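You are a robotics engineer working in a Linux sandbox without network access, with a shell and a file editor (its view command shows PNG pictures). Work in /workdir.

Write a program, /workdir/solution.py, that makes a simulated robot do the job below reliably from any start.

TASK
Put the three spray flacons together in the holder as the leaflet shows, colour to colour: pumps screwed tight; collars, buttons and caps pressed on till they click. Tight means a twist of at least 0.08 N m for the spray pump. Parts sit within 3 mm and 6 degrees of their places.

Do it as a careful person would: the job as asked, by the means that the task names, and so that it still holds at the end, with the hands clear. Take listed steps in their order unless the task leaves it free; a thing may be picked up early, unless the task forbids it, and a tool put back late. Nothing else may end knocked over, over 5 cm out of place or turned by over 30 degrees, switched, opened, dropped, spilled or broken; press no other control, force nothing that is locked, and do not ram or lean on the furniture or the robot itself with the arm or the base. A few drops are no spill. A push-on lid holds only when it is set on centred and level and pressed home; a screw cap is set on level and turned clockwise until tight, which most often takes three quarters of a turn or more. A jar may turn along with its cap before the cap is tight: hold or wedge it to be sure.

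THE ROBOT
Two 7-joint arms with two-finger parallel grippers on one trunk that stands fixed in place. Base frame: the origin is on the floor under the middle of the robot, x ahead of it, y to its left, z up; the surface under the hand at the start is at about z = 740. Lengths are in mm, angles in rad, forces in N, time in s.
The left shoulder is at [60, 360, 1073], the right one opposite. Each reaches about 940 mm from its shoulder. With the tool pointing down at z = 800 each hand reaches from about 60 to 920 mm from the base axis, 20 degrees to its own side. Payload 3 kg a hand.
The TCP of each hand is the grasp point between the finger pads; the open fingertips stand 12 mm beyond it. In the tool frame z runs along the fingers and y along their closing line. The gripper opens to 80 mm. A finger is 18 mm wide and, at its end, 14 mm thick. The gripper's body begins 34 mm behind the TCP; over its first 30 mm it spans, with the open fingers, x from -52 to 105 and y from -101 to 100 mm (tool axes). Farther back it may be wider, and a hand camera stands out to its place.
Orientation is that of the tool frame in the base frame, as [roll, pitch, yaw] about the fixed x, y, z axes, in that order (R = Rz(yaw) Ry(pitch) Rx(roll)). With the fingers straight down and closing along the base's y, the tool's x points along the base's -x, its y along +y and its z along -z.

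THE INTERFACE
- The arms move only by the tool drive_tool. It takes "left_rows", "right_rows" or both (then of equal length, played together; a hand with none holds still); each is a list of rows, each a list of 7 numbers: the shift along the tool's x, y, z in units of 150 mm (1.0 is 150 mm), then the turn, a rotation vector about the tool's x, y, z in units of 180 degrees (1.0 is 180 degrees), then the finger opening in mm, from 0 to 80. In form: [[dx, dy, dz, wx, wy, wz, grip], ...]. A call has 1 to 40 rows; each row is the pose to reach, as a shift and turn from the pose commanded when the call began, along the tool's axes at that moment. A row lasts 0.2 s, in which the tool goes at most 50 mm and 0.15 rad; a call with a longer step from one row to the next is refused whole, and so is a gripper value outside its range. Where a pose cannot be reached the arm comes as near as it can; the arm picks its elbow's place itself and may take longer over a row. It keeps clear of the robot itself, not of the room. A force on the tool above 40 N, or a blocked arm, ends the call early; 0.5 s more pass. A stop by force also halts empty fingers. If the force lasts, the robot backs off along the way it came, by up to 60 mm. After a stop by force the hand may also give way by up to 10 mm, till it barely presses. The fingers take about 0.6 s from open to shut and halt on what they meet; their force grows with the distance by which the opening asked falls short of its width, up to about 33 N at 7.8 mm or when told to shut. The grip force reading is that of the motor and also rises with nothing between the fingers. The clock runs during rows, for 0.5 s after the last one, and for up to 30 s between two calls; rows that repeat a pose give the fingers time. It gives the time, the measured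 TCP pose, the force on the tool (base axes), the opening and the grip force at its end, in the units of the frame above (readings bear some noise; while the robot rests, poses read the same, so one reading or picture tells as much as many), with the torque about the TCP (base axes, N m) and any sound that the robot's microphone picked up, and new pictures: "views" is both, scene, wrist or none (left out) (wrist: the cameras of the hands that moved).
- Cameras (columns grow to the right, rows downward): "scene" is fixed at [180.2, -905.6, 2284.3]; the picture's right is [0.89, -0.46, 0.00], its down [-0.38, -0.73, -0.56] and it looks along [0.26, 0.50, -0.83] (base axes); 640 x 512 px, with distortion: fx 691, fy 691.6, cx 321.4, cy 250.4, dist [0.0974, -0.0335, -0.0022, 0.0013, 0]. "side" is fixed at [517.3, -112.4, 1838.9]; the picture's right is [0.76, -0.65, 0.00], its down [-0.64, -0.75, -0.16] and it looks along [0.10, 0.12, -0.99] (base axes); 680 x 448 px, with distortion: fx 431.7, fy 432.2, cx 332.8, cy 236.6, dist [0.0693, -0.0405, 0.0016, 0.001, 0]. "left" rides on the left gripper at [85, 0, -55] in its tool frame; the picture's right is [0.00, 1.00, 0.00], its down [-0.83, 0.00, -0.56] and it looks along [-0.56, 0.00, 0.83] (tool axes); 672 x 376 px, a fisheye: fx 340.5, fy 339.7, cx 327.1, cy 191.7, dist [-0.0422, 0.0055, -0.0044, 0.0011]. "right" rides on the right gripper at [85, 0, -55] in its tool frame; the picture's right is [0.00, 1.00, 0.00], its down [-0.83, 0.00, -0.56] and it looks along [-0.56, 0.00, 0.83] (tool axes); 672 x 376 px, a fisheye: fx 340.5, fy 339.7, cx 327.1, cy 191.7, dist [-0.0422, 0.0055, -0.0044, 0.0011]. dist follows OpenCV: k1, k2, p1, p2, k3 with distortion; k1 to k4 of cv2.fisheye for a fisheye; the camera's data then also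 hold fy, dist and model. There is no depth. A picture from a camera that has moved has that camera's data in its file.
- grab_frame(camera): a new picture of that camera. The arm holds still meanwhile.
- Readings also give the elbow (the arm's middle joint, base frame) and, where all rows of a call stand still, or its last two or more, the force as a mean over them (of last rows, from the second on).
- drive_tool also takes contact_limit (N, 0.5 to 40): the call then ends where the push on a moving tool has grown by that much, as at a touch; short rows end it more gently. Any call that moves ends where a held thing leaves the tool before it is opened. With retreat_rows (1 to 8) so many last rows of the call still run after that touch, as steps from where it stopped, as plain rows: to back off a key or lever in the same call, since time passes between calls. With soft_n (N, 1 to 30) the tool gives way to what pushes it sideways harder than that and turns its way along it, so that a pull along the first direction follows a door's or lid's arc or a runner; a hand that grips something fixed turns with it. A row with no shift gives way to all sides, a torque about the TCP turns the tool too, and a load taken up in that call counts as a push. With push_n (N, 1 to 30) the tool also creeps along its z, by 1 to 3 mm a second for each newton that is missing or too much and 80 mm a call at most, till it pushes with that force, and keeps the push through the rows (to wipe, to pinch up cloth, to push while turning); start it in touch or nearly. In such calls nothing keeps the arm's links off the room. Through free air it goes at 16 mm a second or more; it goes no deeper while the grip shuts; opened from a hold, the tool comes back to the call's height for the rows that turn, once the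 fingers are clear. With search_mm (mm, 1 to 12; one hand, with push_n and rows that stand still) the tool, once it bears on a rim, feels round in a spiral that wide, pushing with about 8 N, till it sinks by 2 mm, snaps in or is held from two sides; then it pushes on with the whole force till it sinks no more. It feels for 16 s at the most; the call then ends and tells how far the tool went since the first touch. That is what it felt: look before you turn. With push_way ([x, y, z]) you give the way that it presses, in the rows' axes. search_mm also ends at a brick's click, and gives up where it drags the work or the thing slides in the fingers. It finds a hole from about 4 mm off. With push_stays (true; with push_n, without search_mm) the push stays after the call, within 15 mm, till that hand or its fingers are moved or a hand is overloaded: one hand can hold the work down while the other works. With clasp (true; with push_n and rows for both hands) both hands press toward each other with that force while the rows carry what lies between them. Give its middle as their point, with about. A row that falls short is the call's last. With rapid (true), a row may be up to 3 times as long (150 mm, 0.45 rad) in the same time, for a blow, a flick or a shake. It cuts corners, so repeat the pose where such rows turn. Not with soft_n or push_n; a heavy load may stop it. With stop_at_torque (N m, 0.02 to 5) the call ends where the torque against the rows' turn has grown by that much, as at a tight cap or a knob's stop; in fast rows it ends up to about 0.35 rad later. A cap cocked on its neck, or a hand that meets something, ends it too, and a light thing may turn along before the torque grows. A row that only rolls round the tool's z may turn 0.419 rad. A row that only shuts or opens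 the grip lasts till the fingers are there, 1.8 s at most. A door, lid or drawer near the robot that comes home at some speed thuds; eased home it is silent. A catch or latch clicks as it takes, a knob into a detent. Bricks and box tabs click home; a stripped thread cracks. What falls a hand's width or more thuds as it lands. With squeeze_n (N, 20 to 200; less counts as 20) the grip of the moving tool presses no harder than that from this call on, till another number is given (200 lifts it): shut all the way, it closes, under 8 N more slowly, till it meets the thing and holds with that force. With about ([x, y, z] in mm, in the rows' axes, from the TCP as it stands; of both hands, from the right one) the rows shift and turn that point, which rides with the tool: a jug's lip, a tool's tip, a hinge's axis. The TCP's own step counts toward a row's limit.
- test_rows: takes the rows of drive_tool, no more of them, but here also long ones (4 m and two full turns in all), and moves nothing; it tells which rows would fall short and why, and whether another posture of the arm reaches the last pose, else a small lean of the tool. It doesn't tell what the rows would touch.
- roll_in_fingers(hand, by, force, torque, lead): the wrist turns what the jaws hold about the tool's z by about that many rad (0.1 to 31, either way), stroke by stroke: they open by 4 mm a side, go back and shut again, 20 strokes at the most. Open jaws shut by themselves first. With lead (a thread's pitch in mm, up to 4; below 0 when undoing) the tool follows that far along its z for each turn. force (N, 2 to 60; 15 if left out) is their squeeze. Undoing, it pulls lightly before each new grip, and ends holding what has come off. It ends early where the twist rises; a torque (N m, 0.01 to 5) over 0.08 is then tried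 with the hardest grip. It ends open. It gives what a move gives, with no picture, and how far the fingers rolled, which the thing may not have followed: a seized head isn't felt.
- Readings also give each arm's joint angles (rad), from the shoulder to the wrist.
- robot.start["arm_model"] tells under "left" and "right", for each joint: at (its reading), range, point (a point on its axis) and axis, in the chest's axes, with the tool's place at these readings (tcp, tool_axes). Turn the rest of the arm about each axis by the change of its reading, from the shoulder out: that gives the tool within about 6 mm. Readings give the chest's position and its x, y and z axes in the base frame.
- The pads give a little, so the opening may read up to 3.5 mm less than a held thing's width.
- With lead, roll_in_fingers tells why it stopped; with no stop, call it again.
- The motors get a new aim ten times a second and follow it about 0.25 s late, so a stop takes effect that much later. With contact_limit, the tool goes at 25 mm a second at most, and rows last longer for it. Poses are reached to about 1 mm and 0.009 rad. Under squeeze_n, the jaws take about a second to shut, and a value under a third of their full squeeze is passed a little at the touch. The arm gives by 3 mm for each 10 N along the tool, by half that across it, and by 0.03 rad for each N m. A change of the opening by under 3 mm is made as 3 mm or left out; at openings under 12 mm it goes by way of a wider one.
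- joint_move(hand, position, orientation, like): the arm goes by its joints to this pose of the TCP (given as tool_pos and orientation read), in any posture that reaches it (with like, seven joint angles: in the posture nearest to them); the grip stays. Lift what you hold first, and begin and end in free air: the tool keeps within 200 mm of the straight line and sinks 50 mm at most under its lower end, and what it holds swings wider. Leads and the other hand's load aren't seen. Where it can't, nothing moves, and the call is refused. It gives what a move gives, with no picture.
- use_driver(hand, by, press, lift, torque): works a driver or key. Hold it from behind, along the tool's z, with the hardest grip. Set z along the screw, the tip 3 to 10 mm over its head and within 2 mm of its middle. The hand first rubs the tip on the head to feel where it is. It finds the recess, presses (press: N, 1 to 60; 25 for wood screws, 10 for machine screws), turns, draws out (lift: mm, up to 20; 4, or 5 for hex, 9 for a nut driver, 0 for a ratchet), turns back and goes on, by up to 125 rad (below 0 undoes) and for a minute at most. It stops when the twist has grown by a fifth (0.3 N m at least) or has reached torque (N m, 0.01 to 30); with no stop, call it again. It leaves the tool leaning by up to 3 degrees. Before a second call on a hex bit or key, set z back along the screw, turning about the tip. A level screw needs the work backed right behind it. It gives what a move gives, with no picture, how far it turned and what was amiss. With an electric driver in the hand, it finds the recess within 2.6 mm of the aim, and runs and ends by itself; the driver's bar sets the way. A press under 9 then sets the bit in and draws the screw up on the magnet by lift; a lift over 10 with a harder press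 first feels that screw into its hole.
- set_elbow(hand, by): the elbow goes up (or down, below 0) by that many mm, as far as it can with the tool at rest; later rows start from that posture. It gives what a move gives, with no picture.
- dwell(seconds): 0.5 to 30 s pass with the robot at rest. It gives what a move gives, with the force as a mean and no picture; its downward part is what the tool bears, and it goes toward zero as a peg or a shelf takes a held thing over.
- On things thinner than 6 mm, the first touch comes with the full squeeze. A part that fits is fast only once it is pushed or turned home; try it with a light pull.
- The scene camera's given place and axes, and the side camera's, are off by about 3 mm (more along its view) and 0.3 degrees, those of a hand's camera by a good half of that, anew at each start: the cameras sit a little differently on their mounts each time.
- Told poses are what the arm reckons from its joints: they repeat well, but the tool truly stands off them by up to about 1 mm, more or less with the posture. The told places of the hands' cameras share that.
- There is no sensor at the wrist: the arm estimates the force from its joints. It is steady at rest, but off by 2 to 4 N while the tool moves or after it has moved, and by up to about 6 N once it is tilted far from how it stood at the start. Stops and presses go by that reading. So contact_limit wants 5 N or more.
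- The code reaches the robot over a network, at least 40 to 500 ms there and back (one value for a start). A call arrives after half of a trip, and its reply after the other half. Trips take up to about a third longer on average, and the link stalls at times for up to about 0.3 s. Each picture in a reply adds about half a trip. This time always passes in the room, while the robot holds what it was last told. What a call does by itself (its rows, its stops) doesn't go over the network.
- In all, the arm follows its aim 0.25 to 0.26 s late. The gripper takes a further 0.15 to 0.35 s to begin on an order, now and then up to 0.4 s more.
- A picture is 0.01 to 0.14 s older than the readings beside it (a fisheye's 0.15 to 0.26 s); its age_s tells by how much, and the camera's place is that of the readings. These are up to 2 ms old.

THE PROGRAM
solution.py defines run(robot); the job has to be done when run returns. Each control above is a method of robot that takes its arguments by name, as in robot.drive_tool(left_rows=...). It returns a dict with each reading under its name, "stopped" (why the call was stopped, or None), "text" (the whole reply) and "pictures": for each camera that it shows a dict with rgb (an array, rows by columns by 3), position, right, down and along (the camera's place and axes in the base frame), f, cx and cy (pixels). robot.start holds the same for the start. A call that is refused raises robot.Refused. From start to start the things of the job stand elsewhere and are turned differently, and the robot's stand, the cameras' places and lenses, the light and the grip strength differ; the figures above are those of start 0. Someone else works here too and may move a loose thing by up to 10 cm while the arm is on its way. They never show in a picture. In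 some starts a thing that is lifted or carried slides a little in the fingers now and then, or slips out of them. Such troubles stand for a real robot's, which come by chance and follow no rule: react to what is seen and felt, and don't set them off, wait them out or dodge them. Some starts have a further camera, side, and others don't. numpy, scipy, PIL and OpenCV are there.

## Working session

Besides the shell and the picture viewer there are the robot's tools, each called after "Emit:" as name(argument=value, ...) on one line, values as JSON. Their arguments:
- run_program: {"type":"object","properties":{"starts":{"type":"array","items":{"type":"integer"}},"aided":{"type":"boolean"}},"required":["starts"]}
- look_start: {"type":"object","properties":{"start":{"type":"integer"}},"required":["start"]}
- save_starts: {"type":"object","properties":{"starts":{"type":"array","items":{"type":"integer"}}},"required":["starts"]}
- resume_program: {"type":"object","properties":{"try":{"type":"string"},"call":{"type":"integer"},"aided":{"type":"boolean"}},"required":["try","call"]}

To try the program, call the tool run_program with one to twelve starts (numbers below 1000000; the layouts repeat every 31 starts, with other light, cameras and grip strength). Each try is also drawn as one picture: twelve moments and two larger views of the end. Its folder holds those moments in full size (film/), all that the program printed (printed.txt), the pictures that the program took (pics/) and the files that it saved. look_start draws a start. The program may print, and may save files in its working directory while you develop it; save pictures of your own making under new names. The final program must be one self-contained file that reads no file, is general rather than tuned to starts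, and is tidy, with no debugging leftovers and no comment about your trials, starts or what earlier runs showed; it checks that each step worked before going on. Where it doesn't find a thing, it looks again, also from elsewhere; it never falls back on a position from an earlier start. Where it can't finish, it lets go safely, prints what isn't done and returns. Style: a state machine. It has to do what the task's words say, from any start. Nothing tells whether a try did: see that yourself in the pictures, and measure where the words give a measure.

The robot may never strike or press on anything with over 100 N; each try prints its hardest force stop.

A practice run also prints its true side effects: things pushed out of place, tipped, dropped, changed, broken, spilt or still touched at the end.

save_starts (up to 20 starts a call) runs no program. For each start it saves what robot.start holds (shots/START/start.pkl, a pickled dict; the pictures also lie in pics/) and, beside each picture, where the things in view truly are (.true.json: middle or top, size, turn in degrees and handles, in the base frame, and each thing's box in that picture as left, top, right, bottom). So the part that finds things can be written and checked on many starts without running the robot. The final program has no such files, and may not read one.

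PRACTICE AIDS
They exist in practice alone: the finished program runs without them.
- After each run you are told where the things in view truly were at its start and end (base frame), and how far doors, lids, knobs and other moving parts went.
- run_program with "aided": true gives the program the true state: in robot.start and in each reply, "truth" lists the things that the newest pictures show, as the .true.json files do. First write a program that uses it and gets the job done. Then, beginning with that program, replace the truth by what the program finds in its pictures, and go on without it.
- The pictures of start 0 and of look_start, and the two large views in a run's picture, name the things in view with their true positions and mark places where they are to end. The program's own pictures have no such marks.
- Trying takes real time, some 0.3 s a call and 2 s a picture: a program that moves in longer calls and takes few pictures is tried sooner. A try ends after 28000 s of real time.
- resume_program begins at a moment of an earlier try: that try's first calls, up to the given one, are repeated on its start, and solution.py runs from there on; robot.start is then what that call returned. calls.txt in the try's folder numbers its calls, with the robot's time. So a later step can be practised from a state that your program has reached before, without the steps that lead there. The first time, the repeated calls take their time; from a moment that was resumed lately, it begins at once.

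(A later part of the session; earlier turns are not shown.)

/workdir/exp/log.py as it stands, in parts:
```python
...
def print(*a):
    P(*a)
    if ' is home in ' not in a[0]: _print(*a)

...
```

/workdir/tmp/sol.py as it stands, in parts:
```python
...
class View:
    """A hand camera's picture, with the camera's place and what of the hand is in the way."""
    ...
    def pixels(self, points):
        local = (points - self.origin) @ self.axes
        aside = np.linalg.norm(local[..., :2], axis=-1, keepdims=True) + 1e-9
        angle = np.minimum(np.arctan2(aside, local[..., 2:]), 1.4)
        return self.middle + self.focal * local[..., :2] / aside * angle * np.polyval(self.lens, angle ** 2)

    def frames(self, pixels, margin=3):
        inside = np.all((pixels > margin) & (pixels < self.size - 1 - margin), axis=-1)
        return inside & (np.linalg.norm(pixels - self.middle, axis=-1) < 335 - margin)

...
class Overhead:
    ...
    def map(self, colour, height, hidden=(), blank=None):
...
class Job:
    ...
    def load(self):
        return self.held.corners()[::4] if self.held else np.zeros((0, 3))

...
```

Emit:
run_program(starts=[58,59,60,61,63,64,65,66,67,68,69,70])

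```text
start 58: the program ran to its end; ended at 1194 s after 504 calls; force stops 0; side effects: none; picture: runs/035_start58/film.png
truly, at the start (base frame, mm): flacon holder middle [794.0, 34.0, 753.0], turned 95.0 degrees; red flacon middle [674.0, 254.0, 783.0], turned -17.0 degrees; green flacon middle [748.0, 365.0, 783.0], turned -106.0 degrees; blue flacon middle [663.0, 369.0, 783.0], turned 169.0 degrees; spray pump middle [811.0, 420.0, 790.0], turned -89.0 degrees; gold collar middle [596.0, -141.0, 748.0], turned 11.0 degrees; black push button middle [857.0, -138.0, 747.0], turned -78.0 degrees; red flacon cap middle [586.0, -265.0, 761.0], turned -28.0 degrees; spray pump middle [812.0, 350.0, 790.0], turned -89.0 degrees; gold collar middle [689.0, -414.0, 754.0], turned -52.0 degrees; black push button middle [690.0, -198.0, 753.0], turned -161.0 degrees; green flacon cap middle [797.0, -320.0, 761.0], turned 150.0 degrees; spray pump middle [813.0, 280.0, 790.0], turned -89.0 degrees; gold collar middle [567.0, -408.0, 754.0], turned 92.0 degrees; black push button middle [816.0, -145.0, 747.0], turned 137.0 degrees; blue flacon cap middle [623.0, -261.0, 761.0], turned 174.0 degrees
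truly, at the end (base frame, mm): flacon holder middle [795.0, 34.0, 753.0], turned 95.0 degrees; red flacon middle [797.0, -42.0, 783.0], turned 94.0 degrees; green flacon middle [790.0, 33.0, 783.0], turned -86.0 degrees; blue flacon middle [785.0, 109.0, 783.0], turned 95.0 degrees; spray pump middle [797.0, -42.0, 795.0], turned -42.0 degrees; gold collar middle [790.0, 33.0, 818.0], turned 79.0 degrees; black push button middle [785.0, 109.0, 836.0], turned -133.0 degrees; red flacon cap middle [797.0, -42.0, 829.0], turned -18.0 degrees; spray pump middle [790.0, 33.0, 795.0], turned -116.0 degrees; gold collar middle [785.0, 109.0, 818.0], turned -140.0 degrees; black push button middle [797.0, -42.0, 836.0], turned 112.0 degrees; green flacon cap middle [790.0, 33.0, 829.0], turned 172.0 degrees; spray pump middle [785.0, 109.0, 795.0], turned 166.0 degrees; gold collar middle [797.0, -42.0, 818.0], turned -97.0 degrees; black push button middle [790.0, 33.0, 836.0], turned 111.0 degrees; blue flacon cap middle [785.0, 109.0, 829.0], turned 172.0 degrees
The red flacon is home in the red pocket.
The green flacon is home in the green pocket.
The blue flacon is home in the blue pocket.
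The white pump is home in the red pocket.
The white pump is home in the green pocket.
The white pump is home in the blue pocket.
The gold collar is home in the red pocket.
The gold collar is home in the green pocket.
The gold collar is home in the blue pocket.
The black button is home in the red pocket.
The black button is home in the green pocket.
The black button is home in the blue pocket.
The red cap is home in the red pocket.
The green cap is home in the green pocket.
The blue cap is home in the blue pocket.
All three flacons are put together.

start 59: the program ran to its end; ended at 1380 s after 544 calls; force stops 0; side effects: none; picture: runs/035_start59/film.png
truly, at the start (base frame, mm): flacon holder middle [752.0, 127.0, 753.0], turned 142.0 degrees; red flacon middle [738.0, 373.0, 783.0], turned -63.0 degrees; green flacon middle [730.0, 526.0, 783.0], turned 18.0 degrees; blue flacon middle [671.0, 460.0, 783.0], turned 109.0 degrees; spray pump middle [804.0, 519.0, 790.0], turned -84.0 degrees; gold collar middle [802.0, -259.0, 754.0], turned -111.0 degrees; black push button middle [531.0, -237.0, 746.0], turned -78.0 degrees; red flacon cap middle [864.0, -52.0, 755.0], turned 124.0 degrees; spray pump middle [811.0, 449.0, 790.0], turned -84.0 degrees; gold collar middle [588.0, -319.0, 748.0], turned 89.0 degrees; black push button middle [853.0, -177.0, 747.0], turned -16.0 degrees; green flacon cap middle [767.0, -325.0, 755.0], turned 18.0 degrees; spray pump middle [819.0, 380.0, 790.0], turned -84.0 degrees; gold collar middle [741.0, -179.0, 754.0], turned 109.0 degrees; black push button middle [635.0, -109.0, 753.0], turned -60.0 degrees; blue flacon cap middle [858.0, -304.0, 755.0], turned -27.0 degrees
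truly, at the end (base frame, mm): flacon holder middle [752.0, 127.0, 753.0], turned 142.0 degrees; red flacon middle [809.0, 77.0, 783.0], turned -38.0 degrees; green flacon middle [750.0, 123.0, 783.0], turned -38.0 degrees; blue flacon middle [691.0, 170.0, 783.0], turned 142.0 degrees; spray pump middle [809.0, 77.0, 795.0], turned -125.0 degrees; gold collar middle [691.0, 170.0, 818.0], turned -51.0 degrees; black push button middle [691.0, 170.0, 836.0], turned -53.0 degrees; red flacon cap middle [809.0, 77.0, 829.0], turned -70.0 degrees; spray pump middle [750.0, 123.0, 795.0], turned 148.0 degrees; gold collar middle [809.0, 77.0, 818.0], turned -158.0 degrees; black push button middle [750.0, 123.0, 836.0], turned 22.0 degrees; green flacon cap middle [750.0, 123.0, 829.0], turned 52.0 degrees; spray pump middle [691.0, 170.0, 795.0], turned 145.0 degrees; gold collar middle [750.0, 123.0, 818.0], turned 22.0 degrees; black push button middle [809.0, 77.0, 836.0], turned -9.0 degrees; blue flacon cap middle [691.0, 170.0, 829.0], turned 64.0 degrees
The red flacon is home in the red pocket.
The green flacon is home in the green pocket.
The blue flacon is home in the blue pocket.
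The white pump is home in the red pocket.
The white pump is home in the green pocket.
The white pump is home in the blue pocket.
The gold collar is home in the red pocket.
The gold collar is home in the green pocket.
The gold collar is home in the blue pocket.
The black button is home in the red pocket.
The black button is home in the green pocket.
The black button is home in the blue pocket.
The red cap is home in the red pocket.
The green cap is home in the green pocket.
The blue cap is home in the blue pocket.
All three flacons are put together.

start 60: the program ran to its end; ended at 1215 s after 568 calls; force stops 0; side effects: none; picture: runs/035_start60/film.png
truly, at the start (base frame, mm): flacon holder middle [740.0, 42.0, 753.0], turned -82.0 degrees; red flacon middle [744.0, 386.0, 783.0], turned 129.0 degrees; green flacon middle [704.0, 327.0, 783.0], turned -9.0 degrees; blue flacon middle [673.0, 398.0, 783.0], turned 43.0 degrees; spray pump middle [820.0, 446.0, 790.0], turned -93.0 degrees; gold collar middle [645.0, -323.0, 754.0], turned 170.0 degrees; black push button middle [670.0, -127.0, 747.0], turned -22.0 degrees; red flacon cap middle [861.0, -144.0, 755.0], turned 65.0 degrees; spray pump middle [816.0, 376.0, 790.0], turned -93.0 degrees; gold collar middle [626.0, -418.0, 754.0], turned -155.0 degrees; black push button middle [532.0, -205.0, 746.0], turned -89.0 degrees; green flacon cap middle [799.0, -133.0, 755.0], turned -176.0 degrees; spray pump middle [812.0, 307.0, 790.0], turned -93.0 degrees; gold collar middle [601.0, -379.0, 754.0], turned 111.0 degrees; black push button middle [639.0, -200.0, 753.0], turned 139.0 degrees; blue flacon cap middle [654.0, -377.0, 761.0], turned -52.0 degrees
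truly, at the end (base frame, mm): flacon holder middle [740.0, 41.0, 753.0], turned -83.0 degrees; red flacon middle [736.0, 116.0, 783.0], turned 97.0 degrees; green flacon middle [746.0, 42.0, 783.0], turned -83.0 degrees; blue flacon middle [755.0, -33.0, 783.0], turned 97.0 degrees; spray pump middle [736.0, 116.0, 795.0], turned -177.0 degrees; gold collar middle [736.0, 116.0, 818.0], turned 86.0 degrees; black push button middle [746.0, 42.0, 836.0], turned -89.0 degrees; red flacon cap middle [736.0, 116.0, 829.0], turned 52.0 degrees; spray pump middle [746.0, 42.0, 795.0], turned -176.0 degrees; gold collar middle [746.0, 42.0, 818.0], turned 144.0 degrees; black push button middle [736.0, 116.0, 836.0], turned 52.0 degrees; green flacon cap middle [746.0, 42.0, 829.0], turned -143.0 degrees; spray pump middle [755.0, -33.0, 795.0], turned -117.0 degrees; gold collar middle [755.0, -33.0, 818.0], turned -111.0 degrees; black push button middle [755.0, -33.0, 836.0], turned 86.0 degrees; blue flacon cap middle [755.0, -33.0, 829.0], turned -83.0 degrees
The blue flacon is home in the blue pocket.
The green flacon is home in the green pocket.
The red flacon is home in the red pocket.
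The white pump is home in the blue pocket.
The white pump is home in the green pocket.
The white pump is home in the red pocket.
The gold collar is home in the blue pocket.
The gold collar is home in the green pocket.
The gold collar is home in the red pocket.
The black button is home in the blue pocket.
The black button is home in the green pocket.
The black button is home in the red pocket.
The blue cap is home in the blue pocket.
Trouble: the green cap is not where it was.
Trouble: the holder is not where it was.
The green cap is home in the green pocket.
The red cap is home in the red pocket.
All three flacons are put together.

start 61: the program ran to its end; ended at 1384 s after 556 calls; force stops 0; side effects: none; picture: runs/035_start61/film.png
truly, at the start (base frame, mm): flacon holder middle [759.0, 76.0, 753.0], turned 19.0 degrees; red flacon middle [757.0, 379.0, 783.0], turned 60.0 degrees; green flacon middle [636.0, 271.0, 783.0], turned -91.0 degrees; blue flacon middle [628.0, 370.0, 783.0], turned -6.0 degrees; spray pump middle [816.0, 397.0, 790.0], turned -91.0 degrees; gold collar middle [684.0, -324.0, 754.0], turned 82.0 degrees; black push button middle [620.0, -383.0, 753.0], turned 67.0 degrees; red flacon cap middle [631.0, -281.0, 761.0], turned -156.0 degrees; spray pump middle [814.0, 327.0, 790.0], turned -91.0 degrees; gold collar middle [689.0, -384.0, 754.0], turned 137.0 degrees; black push button middle [753.0, -219.0, 753.0], turned 63.0 degrees; green flacon cap middle [872.0, -218.0, 754.0], turned 59.0 degrees; spray pump middle [813.0, 257.0, 790.0], turned -91.0 degrees; gold collar middle [768.0, -294.0, 754.0], turned 79.0 degrees; black push button middle [547.0, -353.0, 747.0], turned -87.0 degrees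; blue flacon cap middle [823.0, -324.0, 761.0], turned 132.0 degrees
truly, at the end (base frame, mm): flacon holder middle [760.0, 76.0, 753.0], turned 19.0 degrees; red flacon middle [688.0, 57.0, 783.0], turned 19.0 degrees; green flacon middle [759.0, 81.0, 783.0], turned 19.0 degrees; blue flacon middle [830.0, 105.0, 783.0], turned -161.0 degrees; spray pump middle [688.0, 57.0, 795.0], turned 120.0 degrees; gold collar middle [830.0, 105.0, 818.0], turned -110.0 degrees; black push button middle [759.0, 81.0, 836.0], turned -4.0 degrees; red flacon cap middle [688.0, 57.0, 829.0], turned -45.0 degrees; spray pump middle [759.0, 81.0, 795.0], turned 136.0 degrees; gold collar middle [759.0, 81.0, 818.0], turned 72.0 degrees; black push button middle [688.0, 57.0, 836.0], turned 82.0 degrees; green flacon cap middle [759.0, 81.0, 829.0], turned -73.0 degrees; spray pump middle [830.0, 105.0, 795.0], turned -101.0 degrees; gold collar middle [688.0, 57.0, 818.0], turned 110.0 degrees; black push button middle [830.0, 105.0, 836.0], turned 176.0 degrees; blue flacon cap middle [830.0, 105.0, 829.0], turned 115.0 degrees
The blue flacon is home in the blue pocket.
The green flacon is home in the green pocket.
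The red flacon is home in the red pocket.
The white pump is home in the blue pocket.
The white pump is home in the green pocket.
The white pump is home in the red pocket.
The gold collar is home in the blue pocket.
The gold collar is home in the green pocket.
The gold collar is home in the red pocket.
Trouble: the black button is not between the fingers.
The black button is home in the blue pocket.
The black button is home in the green pocket.
The black button is home in the red pocket.
The blue cap is home in the blue pocket.
The green cap is home in the green pocket.
The red cap is home in the red pocket.
All three flacons are put together.

start 63: the program ran to its end; ended at 1616 s after 670 calls; force stops 0; side effects: none; picture: runs/035_start63/film.png
truly, at the start (base frame, mm): flacon holder middle [701.0, 140.0, 753.0], turned -135.0 degrees; red flacon middle [608.0, 508.0, 783.0], turned -165.0 degrees; green flacon middle [729.0, 553.0, 783.0], turned 134.0 degrees; blue flacon middle [645.0, 405.0, 783.0], turned -165.0 degrees; spray pump middle [795.0, 542.0, 790.0], turned -96.0 degrees; gold collar middle [714.0, -234.0, 754.0], turned -141.0 degrees; black push button middle [585.0, -116.0, 753.0], turned -78.0 degrees; red flacon cap middle [811.0, -230.0, 761.0], turned -176.0 degrees; spray pump middle [788.0, 472.0, 790.0], turned -96.0 degrees; gold collar middle [837.0, -297.0, 754.0], turned -104.0 degrees; black push button middle [720.0, -159.0, 753.0], turned 11.0 degrees; green flacon cap middle [689.0, -102.0, 761.0], turned -3.0 degrees; spray pump middle [781.0, 403.0, 790.0], turned -96.0 degrees; gold collar middle [804.0, -117.0, 754.0], turned -118.0 degrees; black push button middle [828.0, -42.0, 747.0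], turned 68.0 degrees; blue flacon cap middle [697.0, -312.0, 761.0], turned 40.0 degrees
truly, at the end (base frame, mm): flacon holder middle [703.0, 140.0, 753.0], turned -136.0 degrees; red flacon middle [761.0, 189.0, 783.0], turned 44.0 degrees; green flacon middle [707.0, 137.0, 783.0], turned 44.0 degrees; blue flacon middle [652.0, 85.0, 783.0], turned 43.0 degrees; spray pump middle [652.0, 85.0, 795.0], turned 126.0 degrees; gold collar middle [761.0, 189.0, 818.0], turned -106.0 degrees; black push button middle [761.0, 189.0, 836.0], turned -48.0 degrees; red flacon cap middle [761.0, 189.0, 829.0], turned 57.0 degrees; spray pump middle [707.0, 137.0, 795.0], turned 141.0 degrees; gold collar middle [652.0, 85.0, 818.0], turned -120.0 degrees; black push button middle [707.0, 137.0, 836.0], turned -51.0 degrees; green flacon cap middle [707.0, 137.0, 829.0], turned -76.0 degrees; spray pump middle [761.0, 189.0, 795.0], turned 141.0 degrees; gold collar middle [707.0, 137.0, 818.0], turned -137.0 degrees; black push button middle [808.0, 151.0, 747.0], turned -130.0 degrees; blue flacon cap middle [700.0, -311.0, 761.0], turned 96.0 degrees
The red flacon is home in the red pocket.
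The green flacon is home in the green pocket.
Trouble: the left hand was stopped (stopped in row 5 (left hand): the held thing left the tool; the commanded pose is now the measured one).
The blue flacon is home in the blue pocket.
The white pump is home in the red pocket.
The white pump is home in the green pocket.
The white pump is home in the blue pocket.
Trouble: the gold collar is not where it was.
The gold collar is home in the red pocket.
The gold collar is home in the green pocket.
Trouble: the right hand was stopped (stopped in row 13 (right hand): the held thing left the tool; the commanded pose is now the measured one).
The gold collar is home in the blue pocket.
The black button is home in the red pocket.
The black button is home in the green pocket.
Trouble: the right hand was stopped (stopped in row 12 (right hand): the held thing left the tool; the commanded pose is now the measured one).
Trouble: no button that is due is to be seen where a hand can take it.
Trouble: no button that is due is to be seen where a hand can take it.
Trouble: no button that is due is to be seen where a hand can take it.
The red cap is home in the red pocket.
The green cap is home in the green pocket.
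Not done: button (blue pocket), cap (blue pocket).

start 64: the program ran to its end; ended at 1148 s after 534 calls; force stops 0; side effects: none; picture: runs/035_start64/film.png
truly, at the start (base frame, mm): flacon holder middle [764.0, 50.0, 753.0], turned 113.0 degrees; red flacon middle [753.0, 417.0, 783.0], turned 153.0 degrees; green flacon middle [688.0, 421.0, 783.0], turned -62.0 degrees; blue flacon middle [559.0, 228.0, 777.0], turned -38.0 degrees; spray pump middle [819.0, 410.0, 790.0], turned -98.0 degrees; gold collar middle [686.0, -241.0, 754.0], turned -26.0 degrees; black push button middle [648.0, -168.0, 753.0], turned 6.0 degrees; red flacon cap middle [806.0, -311.0, 761.0], turned 146.0 degrees; spray pump middle [809.0, 340.0, 790.0], turned -98.0 degrees; gold collar middle [551.0, -316.0, 748.0], turned 167.0 degrees; black push button middle [724.0, -243.0, 753.0], turned -136.0 degrees; green flacon cap middle [584.0, -449.0, 755.0], turned -126.0 degrees; spray pump middle [800.0, 271.0, 790.0], turned -98.0 degrees; gold collar middle [595.0, -224.0, 754.0], turned 95.0 degrees; black push button middle [826.0, -387.0, 753.0], turned 123.0 degrees; blue flacon cap middle [719.0, -139.0, 754.0], turned 75.0 degrees
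truly, at the end (base frame, mm): flacon holder middle [764.0, 51.0, 753.0], turned 113.0 degrees; red flacon middle [790.0, -21.0, 783.0], turned 113.0 degrees; green flacon middle [760.0, 49.0, 783.0], turned -67.0 degrees; blue flacon middle [731.0, 117.0, 783.0], turned -67.0 degrees; spray pump middle [731.0, 117.0, 795.0], turned 135.0 degrees; gold collar middle [731.0, 117.0, 818.0], turned -109.0 degrees; black push button middle [790.0, -21.0, 836.0], turned 73.0 degrees; red flacon cap middle [790.0, -21.0, 829.0], turned -113.0 degrees; spray pump middle [760.0, 49.0, 795.0], turned 135.0 degrees; gold collar middle [790.0, -21.0, 818.0], turned -21.0 degrees; black push button middle [760.0, 49.0, 836.0], turned 138.0 degrees; green flacon cap middle [760.0, 49.0, 829.0], turned 96.0 degrees; spray pump middle [790.0, -21.0, 795.0], turned -12.0 degrees; gold collar middle [760.0, 49.0, 818.0], turned -89.0 degrees; black push button middle [731.0, 117.0, 836.0], turned 175.0 degrees; blue flacon cap middle [731.0, 117.0, 829.0], turned 82.0 degrees
The red flacon is home in the red pocket.
The green flacon is home in the green pocket.
The blue flacon is home in the blue pocket.
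The white pump is home in the red pocket.
The white pump is home in the green pocket.
The white pump is home in the blue pocket.
The gold collar is home in the red pocket.
Trouble: the gold collar is not between the fingers.
The gold collar is home in the green pocket.
The gold collar is home in the blue pocket.
The black button is home in the red pocket.
The black button is home in the green pocket.
The black button is home in the blue pocket.
The red cap is home in the red pocket.
The green cap is home in the green pocket.
The blue cap is home in the blue pocket.
All three flacons are put together.

start 65: the program ran to its end; ended at 1097 s after 535 calls; force stops 0; side effects: none; picture: runs/035_start65/film.png
truly, at the start (base frame, mm): flacon holder middle [775.0, 12.0, 753.0], turned 94.0 degrees; red flacon middle [698.0, 337.0, 783.0], turned -176.0 degrees; green flacon middle [770.0, 410.0, 783.0], turned 3.0 degrees; blue flacon middle [771.0, 306.0, 783.0], turned 16.0 degrees; spray pump middle [861.0, 379.0, 790.0], turned -93.0 degrees; gold collar middle [773.0, -179.0, 748.0], turned 17.0 degrees; black push button middle [746.0, -347.0, 753.0], turned 165.0 degrees; red flacon cap middle [798.0, -408.0, 761.0], turned 98.0 degrees; spray pump middle [857.0, 309.0, 790.0], turned -93.0 degrees; gold collar middle [908.0, -176.0, 748.0], turned 154.0 degrees; black push button middle [782.0, -469.0, 747.0], turned 169.0 degrees; green flacon cap middle [642.0, -395.0, 761.0], turned 154.0 degrees; spray pump middle [853.0, 239.0, 790.0], turned -93.0 degrees; gold collar middle [811.0, -326.0, 754.0], turned -146.0 degrees; black push button middle [697.0, -473.0, 747.0], turned -35.0 degrees; blue flacon cap middle [824.0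, -273.0, 761.0], turned -99.0 degrees
truly, at the end (base frame, mm): flacon holder middle [775.0, 12.0, 753.0], turned 94.0 degrees; red flacon middle [776.0, -63.0, 783.0], turned -86.0 degrees; green flacon middle [770.0, 11.0, 783.0], turned -86.0 degrees; blue flacon middle [765.0, 86.0, 783.0], turned -86.0 degrees; spray pump middle [765.0, 86.0, 795.0], turned -122.0 degrees; gold collar middle [776.0, -63.0, 818.0], turned -53.0 degrees; black push button middle [776.0, -63.0, 836.0], turned 79.0 degrees; red flacon cap middle [776.0, -63.0, 829.0], turned 50.0 degrees; spray pump middle [770.0, 11.0, 795.0], turned -117.0 degrees; gold collar middle [765.0, 86.0, 818.0], turned 144.0 degrees; black push button middle [770.0, 11.0, 836.0], turned -98.0 degrees; green flacon cap middle [770.0, 11.0, 829.0], turned 163.0 degrees; spray pump middle [776.0, -63.0, 795.0], turned -118.0 degrees; gold collar middle [770.0, 11.0, 818.0], turned -148.0 degrees; black push button middle [765.0, 86.0, 836.0], turned -85.0 degrees; blue flacon cap middle [765.0, 86.0, 829.0], turned 141.0 degrees
The red flacon is home in the red pocket.
The green flacon is home in the green pocket.
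The blue flacon is home in the blue pocket.
The white pump is home in the red pocket.
The white pump is home in the green pocket.
The white pump is home in the blue pocket.
The gold collar is home in the red pocket.
The gold collar is home in the green pocket.
The gold collar is home in the blue pocket.
The black button is home in the red pocket.
The black button is home in the green pocket.
The black button is home in the blue pocket.
Trouble: the red cap is not where it was.
The red cap is home in the red pocket.
The green cap is home in the green pocket.
The blue cap is home in the blue pocket.
All three flacons are put together.

start 66: the program ran to its end; ended at 1151 s after 479 calls; force stops 0; side effects: none; picture: runs/035_start66/film.png
truly, at the start (base frame, mm): flacon holder middle [772.0, -24.0, 753.0], turned -96.0 degrees; red flacon middle [771.0, 249.0, 783.0], turned -43.0 degrees; green flacon middle [709.0, 369.0, 783.0], turned -155.0 degrees; blue flacon middle [783.0, 345.0, 783.0], turned 108.0 degrees; spray pump middle [856.0, 348.0, 790.0], turned -88.0 degrees; gold collar middle [632.0, -371.0, 754.0], turned -24.0 degrees; black push button middle [903.0, -206.0, 747.0], turned -89.0 degrees; red flacon cap middle [847.0, -423.0, 761.0], turned 119.0 degrees; spray pump middle [858.0, 278.0, 790.0], turned -88.0 degrees; gold collar middle [601.0, -288.0, 748.0], turned -126.0 degrees; black push button middle [689.0, -474.0, 747.0], turned 114.0 degrees; green flacon cap middle [677.0, -226.0, 761.0], turned 33.0 degrees; spray pump middle [860.0, 208.0, 790.0], turned -88.0 degrees; gold collar middle [754.0, -433.0, 754.0], turned -164.0 degrees; black push button middle [788.0, -328.0, 753.0], turned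 -104.0 degrees; blue flacon cap middle [763.0, -251.0, 761.0], turned -79.0 degrees
truly, at the end (base frame, mm): flacon holder middle [772.0, -24.0, 753.0], turned -97.0 degrees; red flacon middle [786.0, 51.0, 783.0], turned -96.0 degrees; green flacon middle [778.0, -24.0, 783.0], turned -97.0 degrees; blue flacon middle [769.0, -98.0, 783.0], turned 84.0 degrees; spray pump middle [786.0, 51.0, 795.0], turned -111.0 degrees; gold collar middle [778.0, -24.0, 818.0], turned 137.0 degrees; black push button middle [769.0, -98.0, 836.0], turned -152.0 degrees; red flacon cap middle [786.0, 51.0, 829.0], turned 157.0 degrees; spray pump middle [778.0, -24.0, 795.0], turned -113.0 degrees; gold collar middle [786.0, 51.0, 818.0], turned 77.0 degrees; black push button middle [786.0, 51.0, 836.0], turned 43.0 degrees; green flacon cap middle [778.0, -24.0, 829.0], turned -174.0 degrees; spray pump middle [769.0, -98.0, 795.0], turned -80.0 degrees; gold collar middle [769.0, -98.0, 818.0], turned 116.0 degrees; black push button middle [778.0, -24.0, 836.0], turned -81.0 degrees; blue flacon cap middle [769.0, -98.0, 829.0], turned -81.0 degrees
The red flacon is home in the red pocket.
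The green flacon is home in the green pocket.
The blue flacon is home in the blue pocket.
The white pump is home in the red pocket.
The white pump is home in the green pocket.
The white pump is home in the blue pocket.
The gold collar is home in the red pocket.
The gold collar is home in the green pocket.
The gold collar is home in the blue pocket.
The black button is home in the red pocket.
The black button is home in the green pocket.
The black button is home in the blue pocket.
The red cap is home in the red pocket.
The green cap is home in the green pocket.
The blue cap is home in the blue pocket.
All three flacons are put together.

start 67: the program ran to its end; ended at 1083 s after 516 calls; force stops 0; side effects: none; picture: runs/035_start67/film.png
truly, at the start (base frame, mm): flacon holder middle [741.0, 145.0, 753.0], turned -135.0 degrees; red flacon middle [746.0, 457.0, 783.0], turned -12.0 degrees; green flacon middle [628.0, 427.0, 783.0], turned -62.0 degrees; blue flacon middle [624.0, 527.0, 783.0], turned 13.0 degrees; spray pump middle [817.0, 550.0, 790.0], turned -102.0 degrees; gold collar middle [547.0, -253.0, 748.0], turned -57.0 degrees; black push button middle [841.0, -163.0, 753.0], turned 60.0 degrees; red flacon cap middle [549.0, -45.0, 755.0], turned -93.0 degrees; spray pump middle [802.0, 482.0, 790.0], turned -102.0 degrees; gold collar middle [760.0, -118.0, 754.0], turned 46.0 degrees; black push button middle [827.0, -112.0, 753.0], turned -115.0 degrees; green flacon cap middle [738.0, -178.0, 761.0], turned -73.0 degrees; spray pump middle [786.0, 414.0, 790.0], turned -102.0 degrees; gold collar middle [548.0, -195.0, 748.0], turned -140.0 degrees; black push button middle [601.0, -45.0, 747.0], turned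 162.0 degrees; blue flacon cap middle [782.0, -56.0, 761.0], turned -155.0 degrees
truly, at the end (base frame, mm): flacon holder middle [742.0, 145.0, 753.0], turned -135.0 degrees; red flacon middle [799.0, 195.0, 783.0], turned -135.0 degrees; green flacon middle [746.0, 142.0, 783.0], turned -135.0 degrees; blue flacon middle [693.0, 88.0, 783.0], turned -135.0 degrees; spray pump middle [693.0, 88.0, 795.0], turned -149.0 degrees; gold collar middle [799.0, 195.0, 818.0], turned -29.0 degrees; black push button middle [746.0, 142.0, 836.0], turned 45.0 degrees; red flacon cap middle [799.0, 195.0, 829.0], turned 75.0 degrees; spray pump middle [746.0, 142.0, 795.0], turned 137.0 degrees; gold collar middle [693.0, 88.0, 818.0], turned 45.0 degrees; black push button middle [799.0, 195.0, 836.0], turned 155.0 degrees; green flacon cap middle [746.0, 142.0, 829.0], turned 4.0 degrees; spray pump middle [799.0, 195.0, 795.0], turned 138.0 degrees; gold collar middle [746.0, 142.0, 818.0], turned -93.0 degrees; black push button middle [693.0, 88.0, 836.0], turned -154.0 degrees; blue flacon cap middle [693.0, 88.0, 829.0], turned 0.0 degrees
The red flacon is home in the red pocket.
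The green flacon is home in the green pocket.
The blue flacon is home in the blue pocket.
The white pump is home in the red pocket.
The white pump is home in the green pocket.
The white pump is home in the blue pocket.
The gold collar is home in the red pocket.
The gold collar is home in the green pocket.
The gold collar is home in the blue pocket.
The black button is home in the red pocket.
The black button is home in the green pocket.
The black button is home in the blue pocket.
The red cap is home in the red pocket.
The green cap is home in the green pocket.
The blue cap is home in the blue pocket.
All three flacons are put together.

start 68: the program ran to its end; ended at 1116 s after 536 calls; force stops 0; side effects: none; picture: runs/035_start68/film.png
truly, at the start (base frame, mm): flacon holder middle [712.0, -12.0, 753.0], turned 142.0 degrees; red flacon middle [740.0, 317.0, 783.0], turned 96.0 degrees; green flacon middle [621.0, 340.0, 783.0], turned 126.0 degrees; blue flacon middle [657.0, 185.0, 783.0], turned -44.0 degrees; spray pump middle [802.0, 329.0, 790.0], turned -89.0 degrees; gold collar middle [544.0, -268.0, 748.0], turned 142.0 degrees; black push button middle [836.0, -172.0, 746.0], turned 172.0 degrees; red flacon cap middle [810.0, -331.0, 761.0], turned -167.0 degrees; spray pump middle [803.0, 259.0, 790.0], turned -89.0 degrees; gold collar middle [641.0, -437.0, 754.0], turned -69.0 degrees; black push button middle [855.0, -218.0, 747.0], turned -72.0 degrees; green flacon cap middle [589.0, -332.0, 761.0], turned -71.0 degrees; spray pump middle [804.0, 189.0, 790.0], turned -89.0 degrees; gold collar middle [734.0, -418.0, 754.0], turned 25.0 degrees; black push button middle [800.0, -472.0, 747.0], turned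 82.0 degrees; blue flacon cap middle [731.0, -266.0, 761.0], turned 120.0 degrees
truly, at the end (base frame, mm): flacon holder middle [712.0, -12.0, 753.0], turned 142.0 degrees; red flacon middle [769.0, -62.0, 783.0], turned 142.0 degrees; green flacon middle [710.0, -15.0, 783.0], turned 142.0 degrees; blue flacon middle [651.0, 31.0, 783.0], turned -38.0 degrees; spray pump middle [769.0, -62.0, 795.0], turned -22.0 degrees; gold collar middle [769.0, -62.0, 818.0], turned -77.0 degrees; black push button middle [651.0, 31.0, 836.0], turned -92.0 degrees; red flacon cap middle [769.0, -62.0, 829.0], turned -83.0 degrees; spray pump middle [710.0, -15.0, 795.0], turned 127.0 degrees; gold collar middle [710.0, -15.0, 818.0], turned -141.0 degrees; black push button middle [710.0, -15.0, 836.0], turned -35.0 degrees; green flacon cap middle [710.0, -15.0, 829.0], turned -143.0 degrees; spray pump middle [651.0, 31.0, 795.0], turned 129.0 degrees; gold collar middle [651.0, 31.0, 818.0], turned -14.0 degrees; black push button middle [769.0, -62.0, 836.0], turned 0.0 degrees; blue flacon cap middle [651.0, 31.0, 829.0], turned 39.0 degrees
The red flacon is home in the red pocket.
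The green flacon is home in the green pocket.
The blue flacon is home in the blue pocket.
The white pump is home in the red pocket.
The white pump is home in the green pocket.
The white pump is home in the blue pocket.
The gold collar is home in the red pocket.
The gold collar is home in the green pocket.
The gold collar is home in the blue pocket.
The black button is home in the red pocket.
The black button is home in the green pocket.
The black button is home in the blue pocket.
The red cap is home in the red pocket.
The green cap is home in the green pocket.
The blue cap is home in the blue pocket.
All three flacons are put together.

start 69: the program ran to its end; ended at 959 s after 477 calls; force stops 0; side effects: none; picture: runs/035_start69/film.png
truly, at the start (base frame, mm): flacon holder middle [734.0, -50.0, 753.0], turned -78.0 degrees; red flacon middle [861.0, 100.0, 777.0], turned 84.0 degrees; green flacon middle [634.0, 238.0, 783.0], turned 70.0 degrees; blue flacon middle [710.0, 269.0, 783.0], turned -84.0 degrees; spray pump middle [778.0, 305.0, 790.0], turned -90.0 degrees; gold collar middle [822.0, -227.0, 748.0], turned 2.0 degrees; black push button middle [727.0, -524.0, 747.0], turned 0.0 degrees; red flacon cap middle [715.0, -266.0, 761.0], turned 11.0 degrees; spray pump middle [778.0, 235.0, 790.0], turned -90.0 degrees; gold collar middle [602.0, -364.0, 754.0], turned 135.0 degrees; black push button middle [759.0, -522.0, 747.0], turned -71.0 degrees; green flacon cap middle [705.0, -394.0, 761.0], turned 44.0 degrees; spray pump middle [778.0, 165.0, 790.0], turned -90.0 degrees; gold collar middle [645.0, -311.0, 754.0], turned -28.0 degrees; black push button middle [665.0, -413.0, 753.0], turned -101.0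 degrees; blue flacon cap middle [780.0, -479.0, 761.0], turned -175.0 degrees
truly, at the end (base frame, mm): flacon holder middle [735.0, -50.0, 753.0], turned -78.0 degrees; red flacon middle [724.0, 25.0, 783.0], turned 102.0 degrees; green flacon middle [740.0, -49.0, 783.0], turned 102.0 degrees; blue flacon middle [756.0, -123.0, 783.0], turned -78.0 degrees; spray pump middle [756.0, -123.0, 795.0], turned -2.0 degrees; gold collar middle [724.0, 25.0, 818.0], turned -60.0 degrees; black push button middle [740.0, -49.0, 836.0], turned -4.0 degrees; red flacon cap middle [724.0, 25.0, 829.0], turned 118.0 degrees; spray pump middle [740.0, -49.0, 795.0], turned -80.0 degrees; gold collar middle [756.0, -123.0, 818.0], turned 144.0 degrees; black push button middle [724.0, 25.0, 836.0], turned -148.0 degrees; green flacon cap middle [740.0, -49.0, 829.0], turned 14.0 degrees; spray pump middle [724.0, 25.0, 795.0], turned -170.0 degrees; gold collar middle [740.0, -49.0, 818.0], turned 42.0 degrees; black push button middle [756.0, -123.0, 836.0], turned -149.0 degrees; blue flacon cap middle [756.0, -123.0, 829.0], turned -62.0 degrees
The blue flacon is home in the blue pocket.
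The green flacon is home in the green pocket.
The red flacon is home in the red pocket.
The white pump is home in the blue pocket.
The white pump is home in the green pocket.
The white pump is home in the red pocket.
The gold collar is home in the blue pocket.
The gold collar is home in the green pocket.
The gold collar is home in the red pocket.
The black button is home in the blue pocket.
The black button is home in the green pocket.
The black button is home in the red pocket.
The blue cap is home in the blue pocket.
The green cap is home in the green pocket.
The red cap is home in the red pocket.
All three flacons are put together.

start 70: the program ran to its end; ended at 1118 s after 526 calls; force stops 0; side effects: none; picture: runs/035_start70/film.png
truly, at the start (base frame, mm): flacon holder middle [698.0, 64.0, 753.0], turned 40.0 degrees; red flacon middle [652.0, 465.0, 783.0], turned 88.0 degrees; green flacon middle [612.0, 366.0, 783.0], turned -90.0 degrees; blue flacon middle [604.0, 258.0, 777.0], turned -27.0 degrees; spray pump middle [794.0, 500.0, 790.0], turned -91.0 degrees; gold collar middle [749.0, -236.0, 754.0], turned -95.0 degrees; black push button middle [645.0, -368.0, 747.0], turned -91.0 degrees; red flacon cap middle [694.0, -334.0, 761.0], turned 179.0 degrees; spray pump middle [792.0, 430.0, 790.0], turned -91.0 degrees; gold collar middle [624.0, -291.0, 754.0], turned 19.0 degrees; black push button middle [862.0, -209.0, 747.0], turned -40.0 degrees; green flacon cap middle [799.0, -62.0, 755.0], turned 49.0 degrees; spray pump middle [791.0, 360.0, 790.0], turned -91.0 degrees; gold collar middle [636.0, -111.0, 754.0], turned 15.0 degrees; black push button middle [659.0, -260.0, 753.0], turned -19.0 degrees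; blue flacon cap middle [731.0, -187.0, 761.0], turned -95.0 degrees
truly, at the end (base frame, mm): flacon holder middle [699.0, 64.0, 753.0], turned 40.0 degrees; red flacon middle [638.0, 20.0, 783.0], turned 39.0 degrees; green flacon middle [696.0, 68.0, 783.0], turned -141.0 degrees; blue flacon middle [754.0, 115.0, 783.0], turned -140.0 degrees; spray pump middle [638.0, 20.0, 795.0], turned 113.0 degrees; gold collar middle [638.0, 20.0, 818.0], turned -114.0 degrees; black push button middle [754.0, 115.0, 836.0], turned -143.0 degrees; red flacon cap middle [638.0, 20.0, 829.0], turned -11.0 degrees; spray pump middle [696.0, 68.0, 795.0], turned 142.0 degrees; gold collar middle [754.0, 115.0, 818.0], turned -56.0 degrees; black push button middle [638.0, 20.0, 836.0], turned 180.0 degrees; green flacon cap middle [696.0, 68.0, 829.0], turned -107.0 degrees; spray pump middle [754.0, 115.0, 795.0], turned 125.0 degrees; gold collar middle [696.0, 68.0, 818.0], turned -35.0 degrees; black push button middle [696.0, 68.0, 836.0], turned -85.0 degrees; blue flacon cap middle [754.0, 115.0, 829.0], turned -95.0 degrees
The blue flacon is home in the blue pocket.
The green flacon is home in the green pocket.
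The red flacon is home in the red pocket.
The white pump is home in the blue pocket.
The white pump is home in the green pocket.
The white pump is home in the red pocket.
The gold collar is home in the blue pocket.
The gold collar is home in the green pocket.
The gold collar is home in the red pocket.
The black button is home in the blue pocket.
The black button is home in the green pocket.
The black button is home in the red pocket.
The blue cap is home in the blue pocket.
The green cap is home in the green pocket.
The red cap is home in the red pocket.
All three flacons are put together.
```

```bash
cd /workdir && python - <<'E'
import glob,json,cv2,numpy as np,sys
sys.path.insert(0,'tmp'); import sol
fs=sorted(glob.glob('runs/035_start63/pics/*.png'))
P=np.array([808.,151,747]); crops=[]
for f in fs:
    n=int(f.split('/')[-1][:3])
    if 'scene' in f or 'side' in f or n<500: continue
    j=json.load(open(f[:-3]+'json')); j['rgb']=cv2.imread(f)
    v=sol.View(j,np.array(j['position']),np.array([j['right'],j['down'],j['along']]).T)
    px=v.pixels(P[None])[0]
    if v.frames(px[None])[0]:
        c=cv2.resize(cv2.getRectSubPix(j['rgb'],(70,70),tuple(map(float,px))),(140,140),interpolation=cv2.INTER_CUBIC)
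        cv2.putText(c,f.split('/')[-1][:5],(2,12),0,0.45,(0,255,255)); crops.append(c)
print(len(crops)); crops=crops[:54]; crops+=[crops[0]*0]*(-len(crops)%9)
cv2.imwrite('tmp/v.png',np.vstack([np.hstack(crops[i:i+9]) for i in range(0,len(crops),9)]))
E
cat tmp/dropsim.py | head -60; cat tmp/sv2.py | head -40
```

```text
44
# planning only: one part lies at random near its start or on its way; python dropsim.py name S...
from jobsim import *
def drop(w,rng,name):
    for n in KINDS:
        if n==name: break
        for p in COLOURS: w.mounted[p].append(n)
        w.loose=[t for t in w.loose if t.name!=n]
    t=[t for t in w.loose if t.name==name][rng.integers(3)]
    for _ in range(3000):
        x,y=t.centre[:2]+rng.uniform(-70,70,2)+(rng.random()<.5)*30*np.array([1,0])+(rng.random()<.4)*rng.random()*(w.holder.centre-t.centre)[:2]
        ways=attitudes(t.name,40); k=rng.integers(len(ways)) if t.name!='pump' else 1
        ax=turn(rng.uniform(0,7)*UP)@ways[k][0]
        if k==0 and KINDS[t.name].mouth and rng.random()<.3: ax=ax*[1,-1,-1]
        n=resting(t.name,t.colour,x,y,ax,w.support(x,y)); r=Relief(w.things(t)); c=n.corners()
        pts=np.vstack([c,n.placed(np.linspace(-1,1,9)[:,None]*UP*n.solids[0].half[2]),(c+n.centre)/2])
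        h=r.heights(CLOSE,pts[:,0],pts[:,1]); tight=r.heights(WIDE,pts[:,0],pts[:,1]).max()>h.max()
        if np.ptp(h)<.1 and h.max()<750 and w.table[cell(n.centre)] and tight and min(np.linalg.norm(n.centre-[60,s*360,1073]) for s in(1,-1))<915: break
    w.swap(t,n); return n
name=sys.argv[1] if __name__=="__main__" else None
for s in map(int,sys.argv[2:] if name else []):
    t=time.time(); rng=np.random.default_rng(s); w=world_for(s%31,rng); n=drop(w,rng,name)
    due=w.due; w.due=lambda a:[p for p in due(a) if w.next_part(p).name==name]
    rack=w.furniture[-1]
    print(s,n.centre,n.axes[2]*10,'rack',rack.local(n.centre)[:2],*sim(w,arms_for(s%31),len(sys.argv)==3),'%.0fs'%(time.time()-t),flush=True)
# replay surveys: python sv2.py first|later [runs]
import sys,time,json
from lg import *
from multiprocessing import Pool
np.set_printoptions(precision=0)
def fresh(j):
    for t in j.world.loose: t.solids=KINDS[t.name].solids
    return j
def judge(t,th):
    m=t.placed(np.array([0,0,{'flacon':5.5,'pump':-22.5}.get(t.name,0)]))
    c=[x for x in th if x['name'].split()[-1]==t.name]
    if not c: return 99,True,None
    x=min(c,key=lambda x:np.linalg.norm(m-x['centre'])); e=np.linalg.norm(m-x['centre']); tilt=np.degrees(np.arccos(np.clip(t.axis[2],-1,1)))
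    return e,e>4 or abs(x['tilt']-tilt)>20,x
def one(name):
    r=Run(name); res=[]; n=0
    for (c,st,_),(c2,_,_) in zip(r.states,r.states[1:]):
        if st!='survey' or (c==0)!=(sys.argv[1]=='first'): continue
        n+=1
        if n>3: break
        cs=r.calls(c+1,c2)[:8]
        if len(cs)<8: continue
        views=[r.view(k) for k in cs]; th=[x for k in cs for x in r.shots[k]['truth'] or []]
        w=fresh(r.job(c,'survey')).world; t0=time.process_time()
        try: w.update(views)
        except Trouble as e: res.append('%s %d %s'%(name,c,e)); continue
        J=[(t,*judge(t,th)) for t in w.loose]
        res.append('%s %d %.0fs maxerr %.1f minscore %.2f '%(name,c,time.process_time()-t0,max([j[1] for j in J],default=0),min([t.score for t in w.loose],default=1))+(str(w.missing()) if w.missing() else '')+''.join('\n     !! %s %s ax%s sc%.2f ce%.2f vs %s %s'%(t,t.centre,t.axis*10,t.score,t.certainty,x and x['centre'],x and x['tilt']) for t,e,bad,x in J if bad))
        for k in cs: r.shots[k]['shot'].picture.pop('rgb')
    return res
if __name__=='__main__':
    names=sys.argv[2:] or [d.split('/')[-1] for d in sorted(glob.glob('/workdir/runs/02[02-9]*')+glob.glob('/workdir/runs/0[3-9]*')) if glob.glob(d+'/log.pkl.gz')]
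    with Pool(2) as p:
        for res in p.imap(one,names):
            for l in res: print(l,flush=True)
```

View /workdir/tmp/v.png

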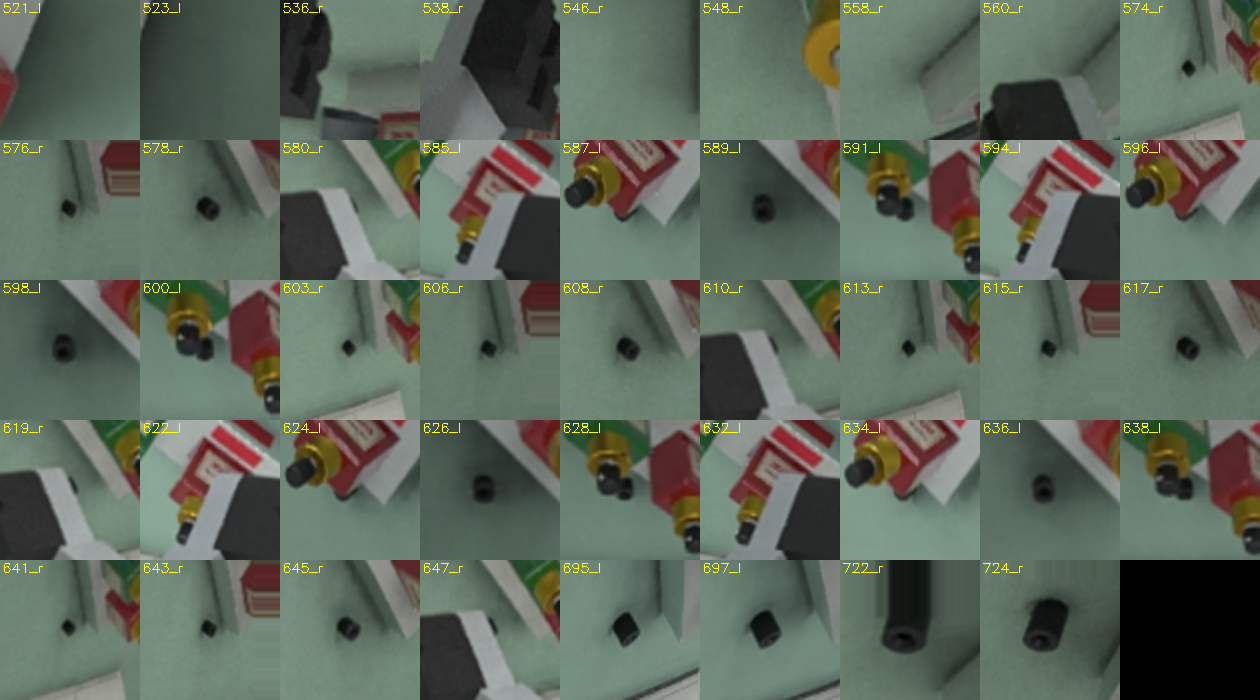

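```bash
cd /workdir && cmp solution.py tmp/final_031.py && echo same && wc -l solution.py src/*.py && ls runs | tail -30
```

```text
same
  1760 solution.py
    22 src/00_head.py
    61 src/10_geometry.py
   165 src/20_arm.py
   155 src/30_things.py
   270 src/40_vision.py
   111 src/50_survey.py
   155 src/55_world.py
   363 src/60_planning.py
   442 src/70_job.py
  3504 total
030_start27
031_start46
031_start47
031_start48
031_start49
031_start50
031_start51
031_start52
031_start53
031_start54
031_start55
031_start56
031_start57
032_start51
032_start53
032_start55
033_start53
034_start37
035_start58
035_start59
035_start60
035_start61
035_start63
035_start64
035_start65
035_start66
035_start67
035_start68
035_start69
035_start70
```

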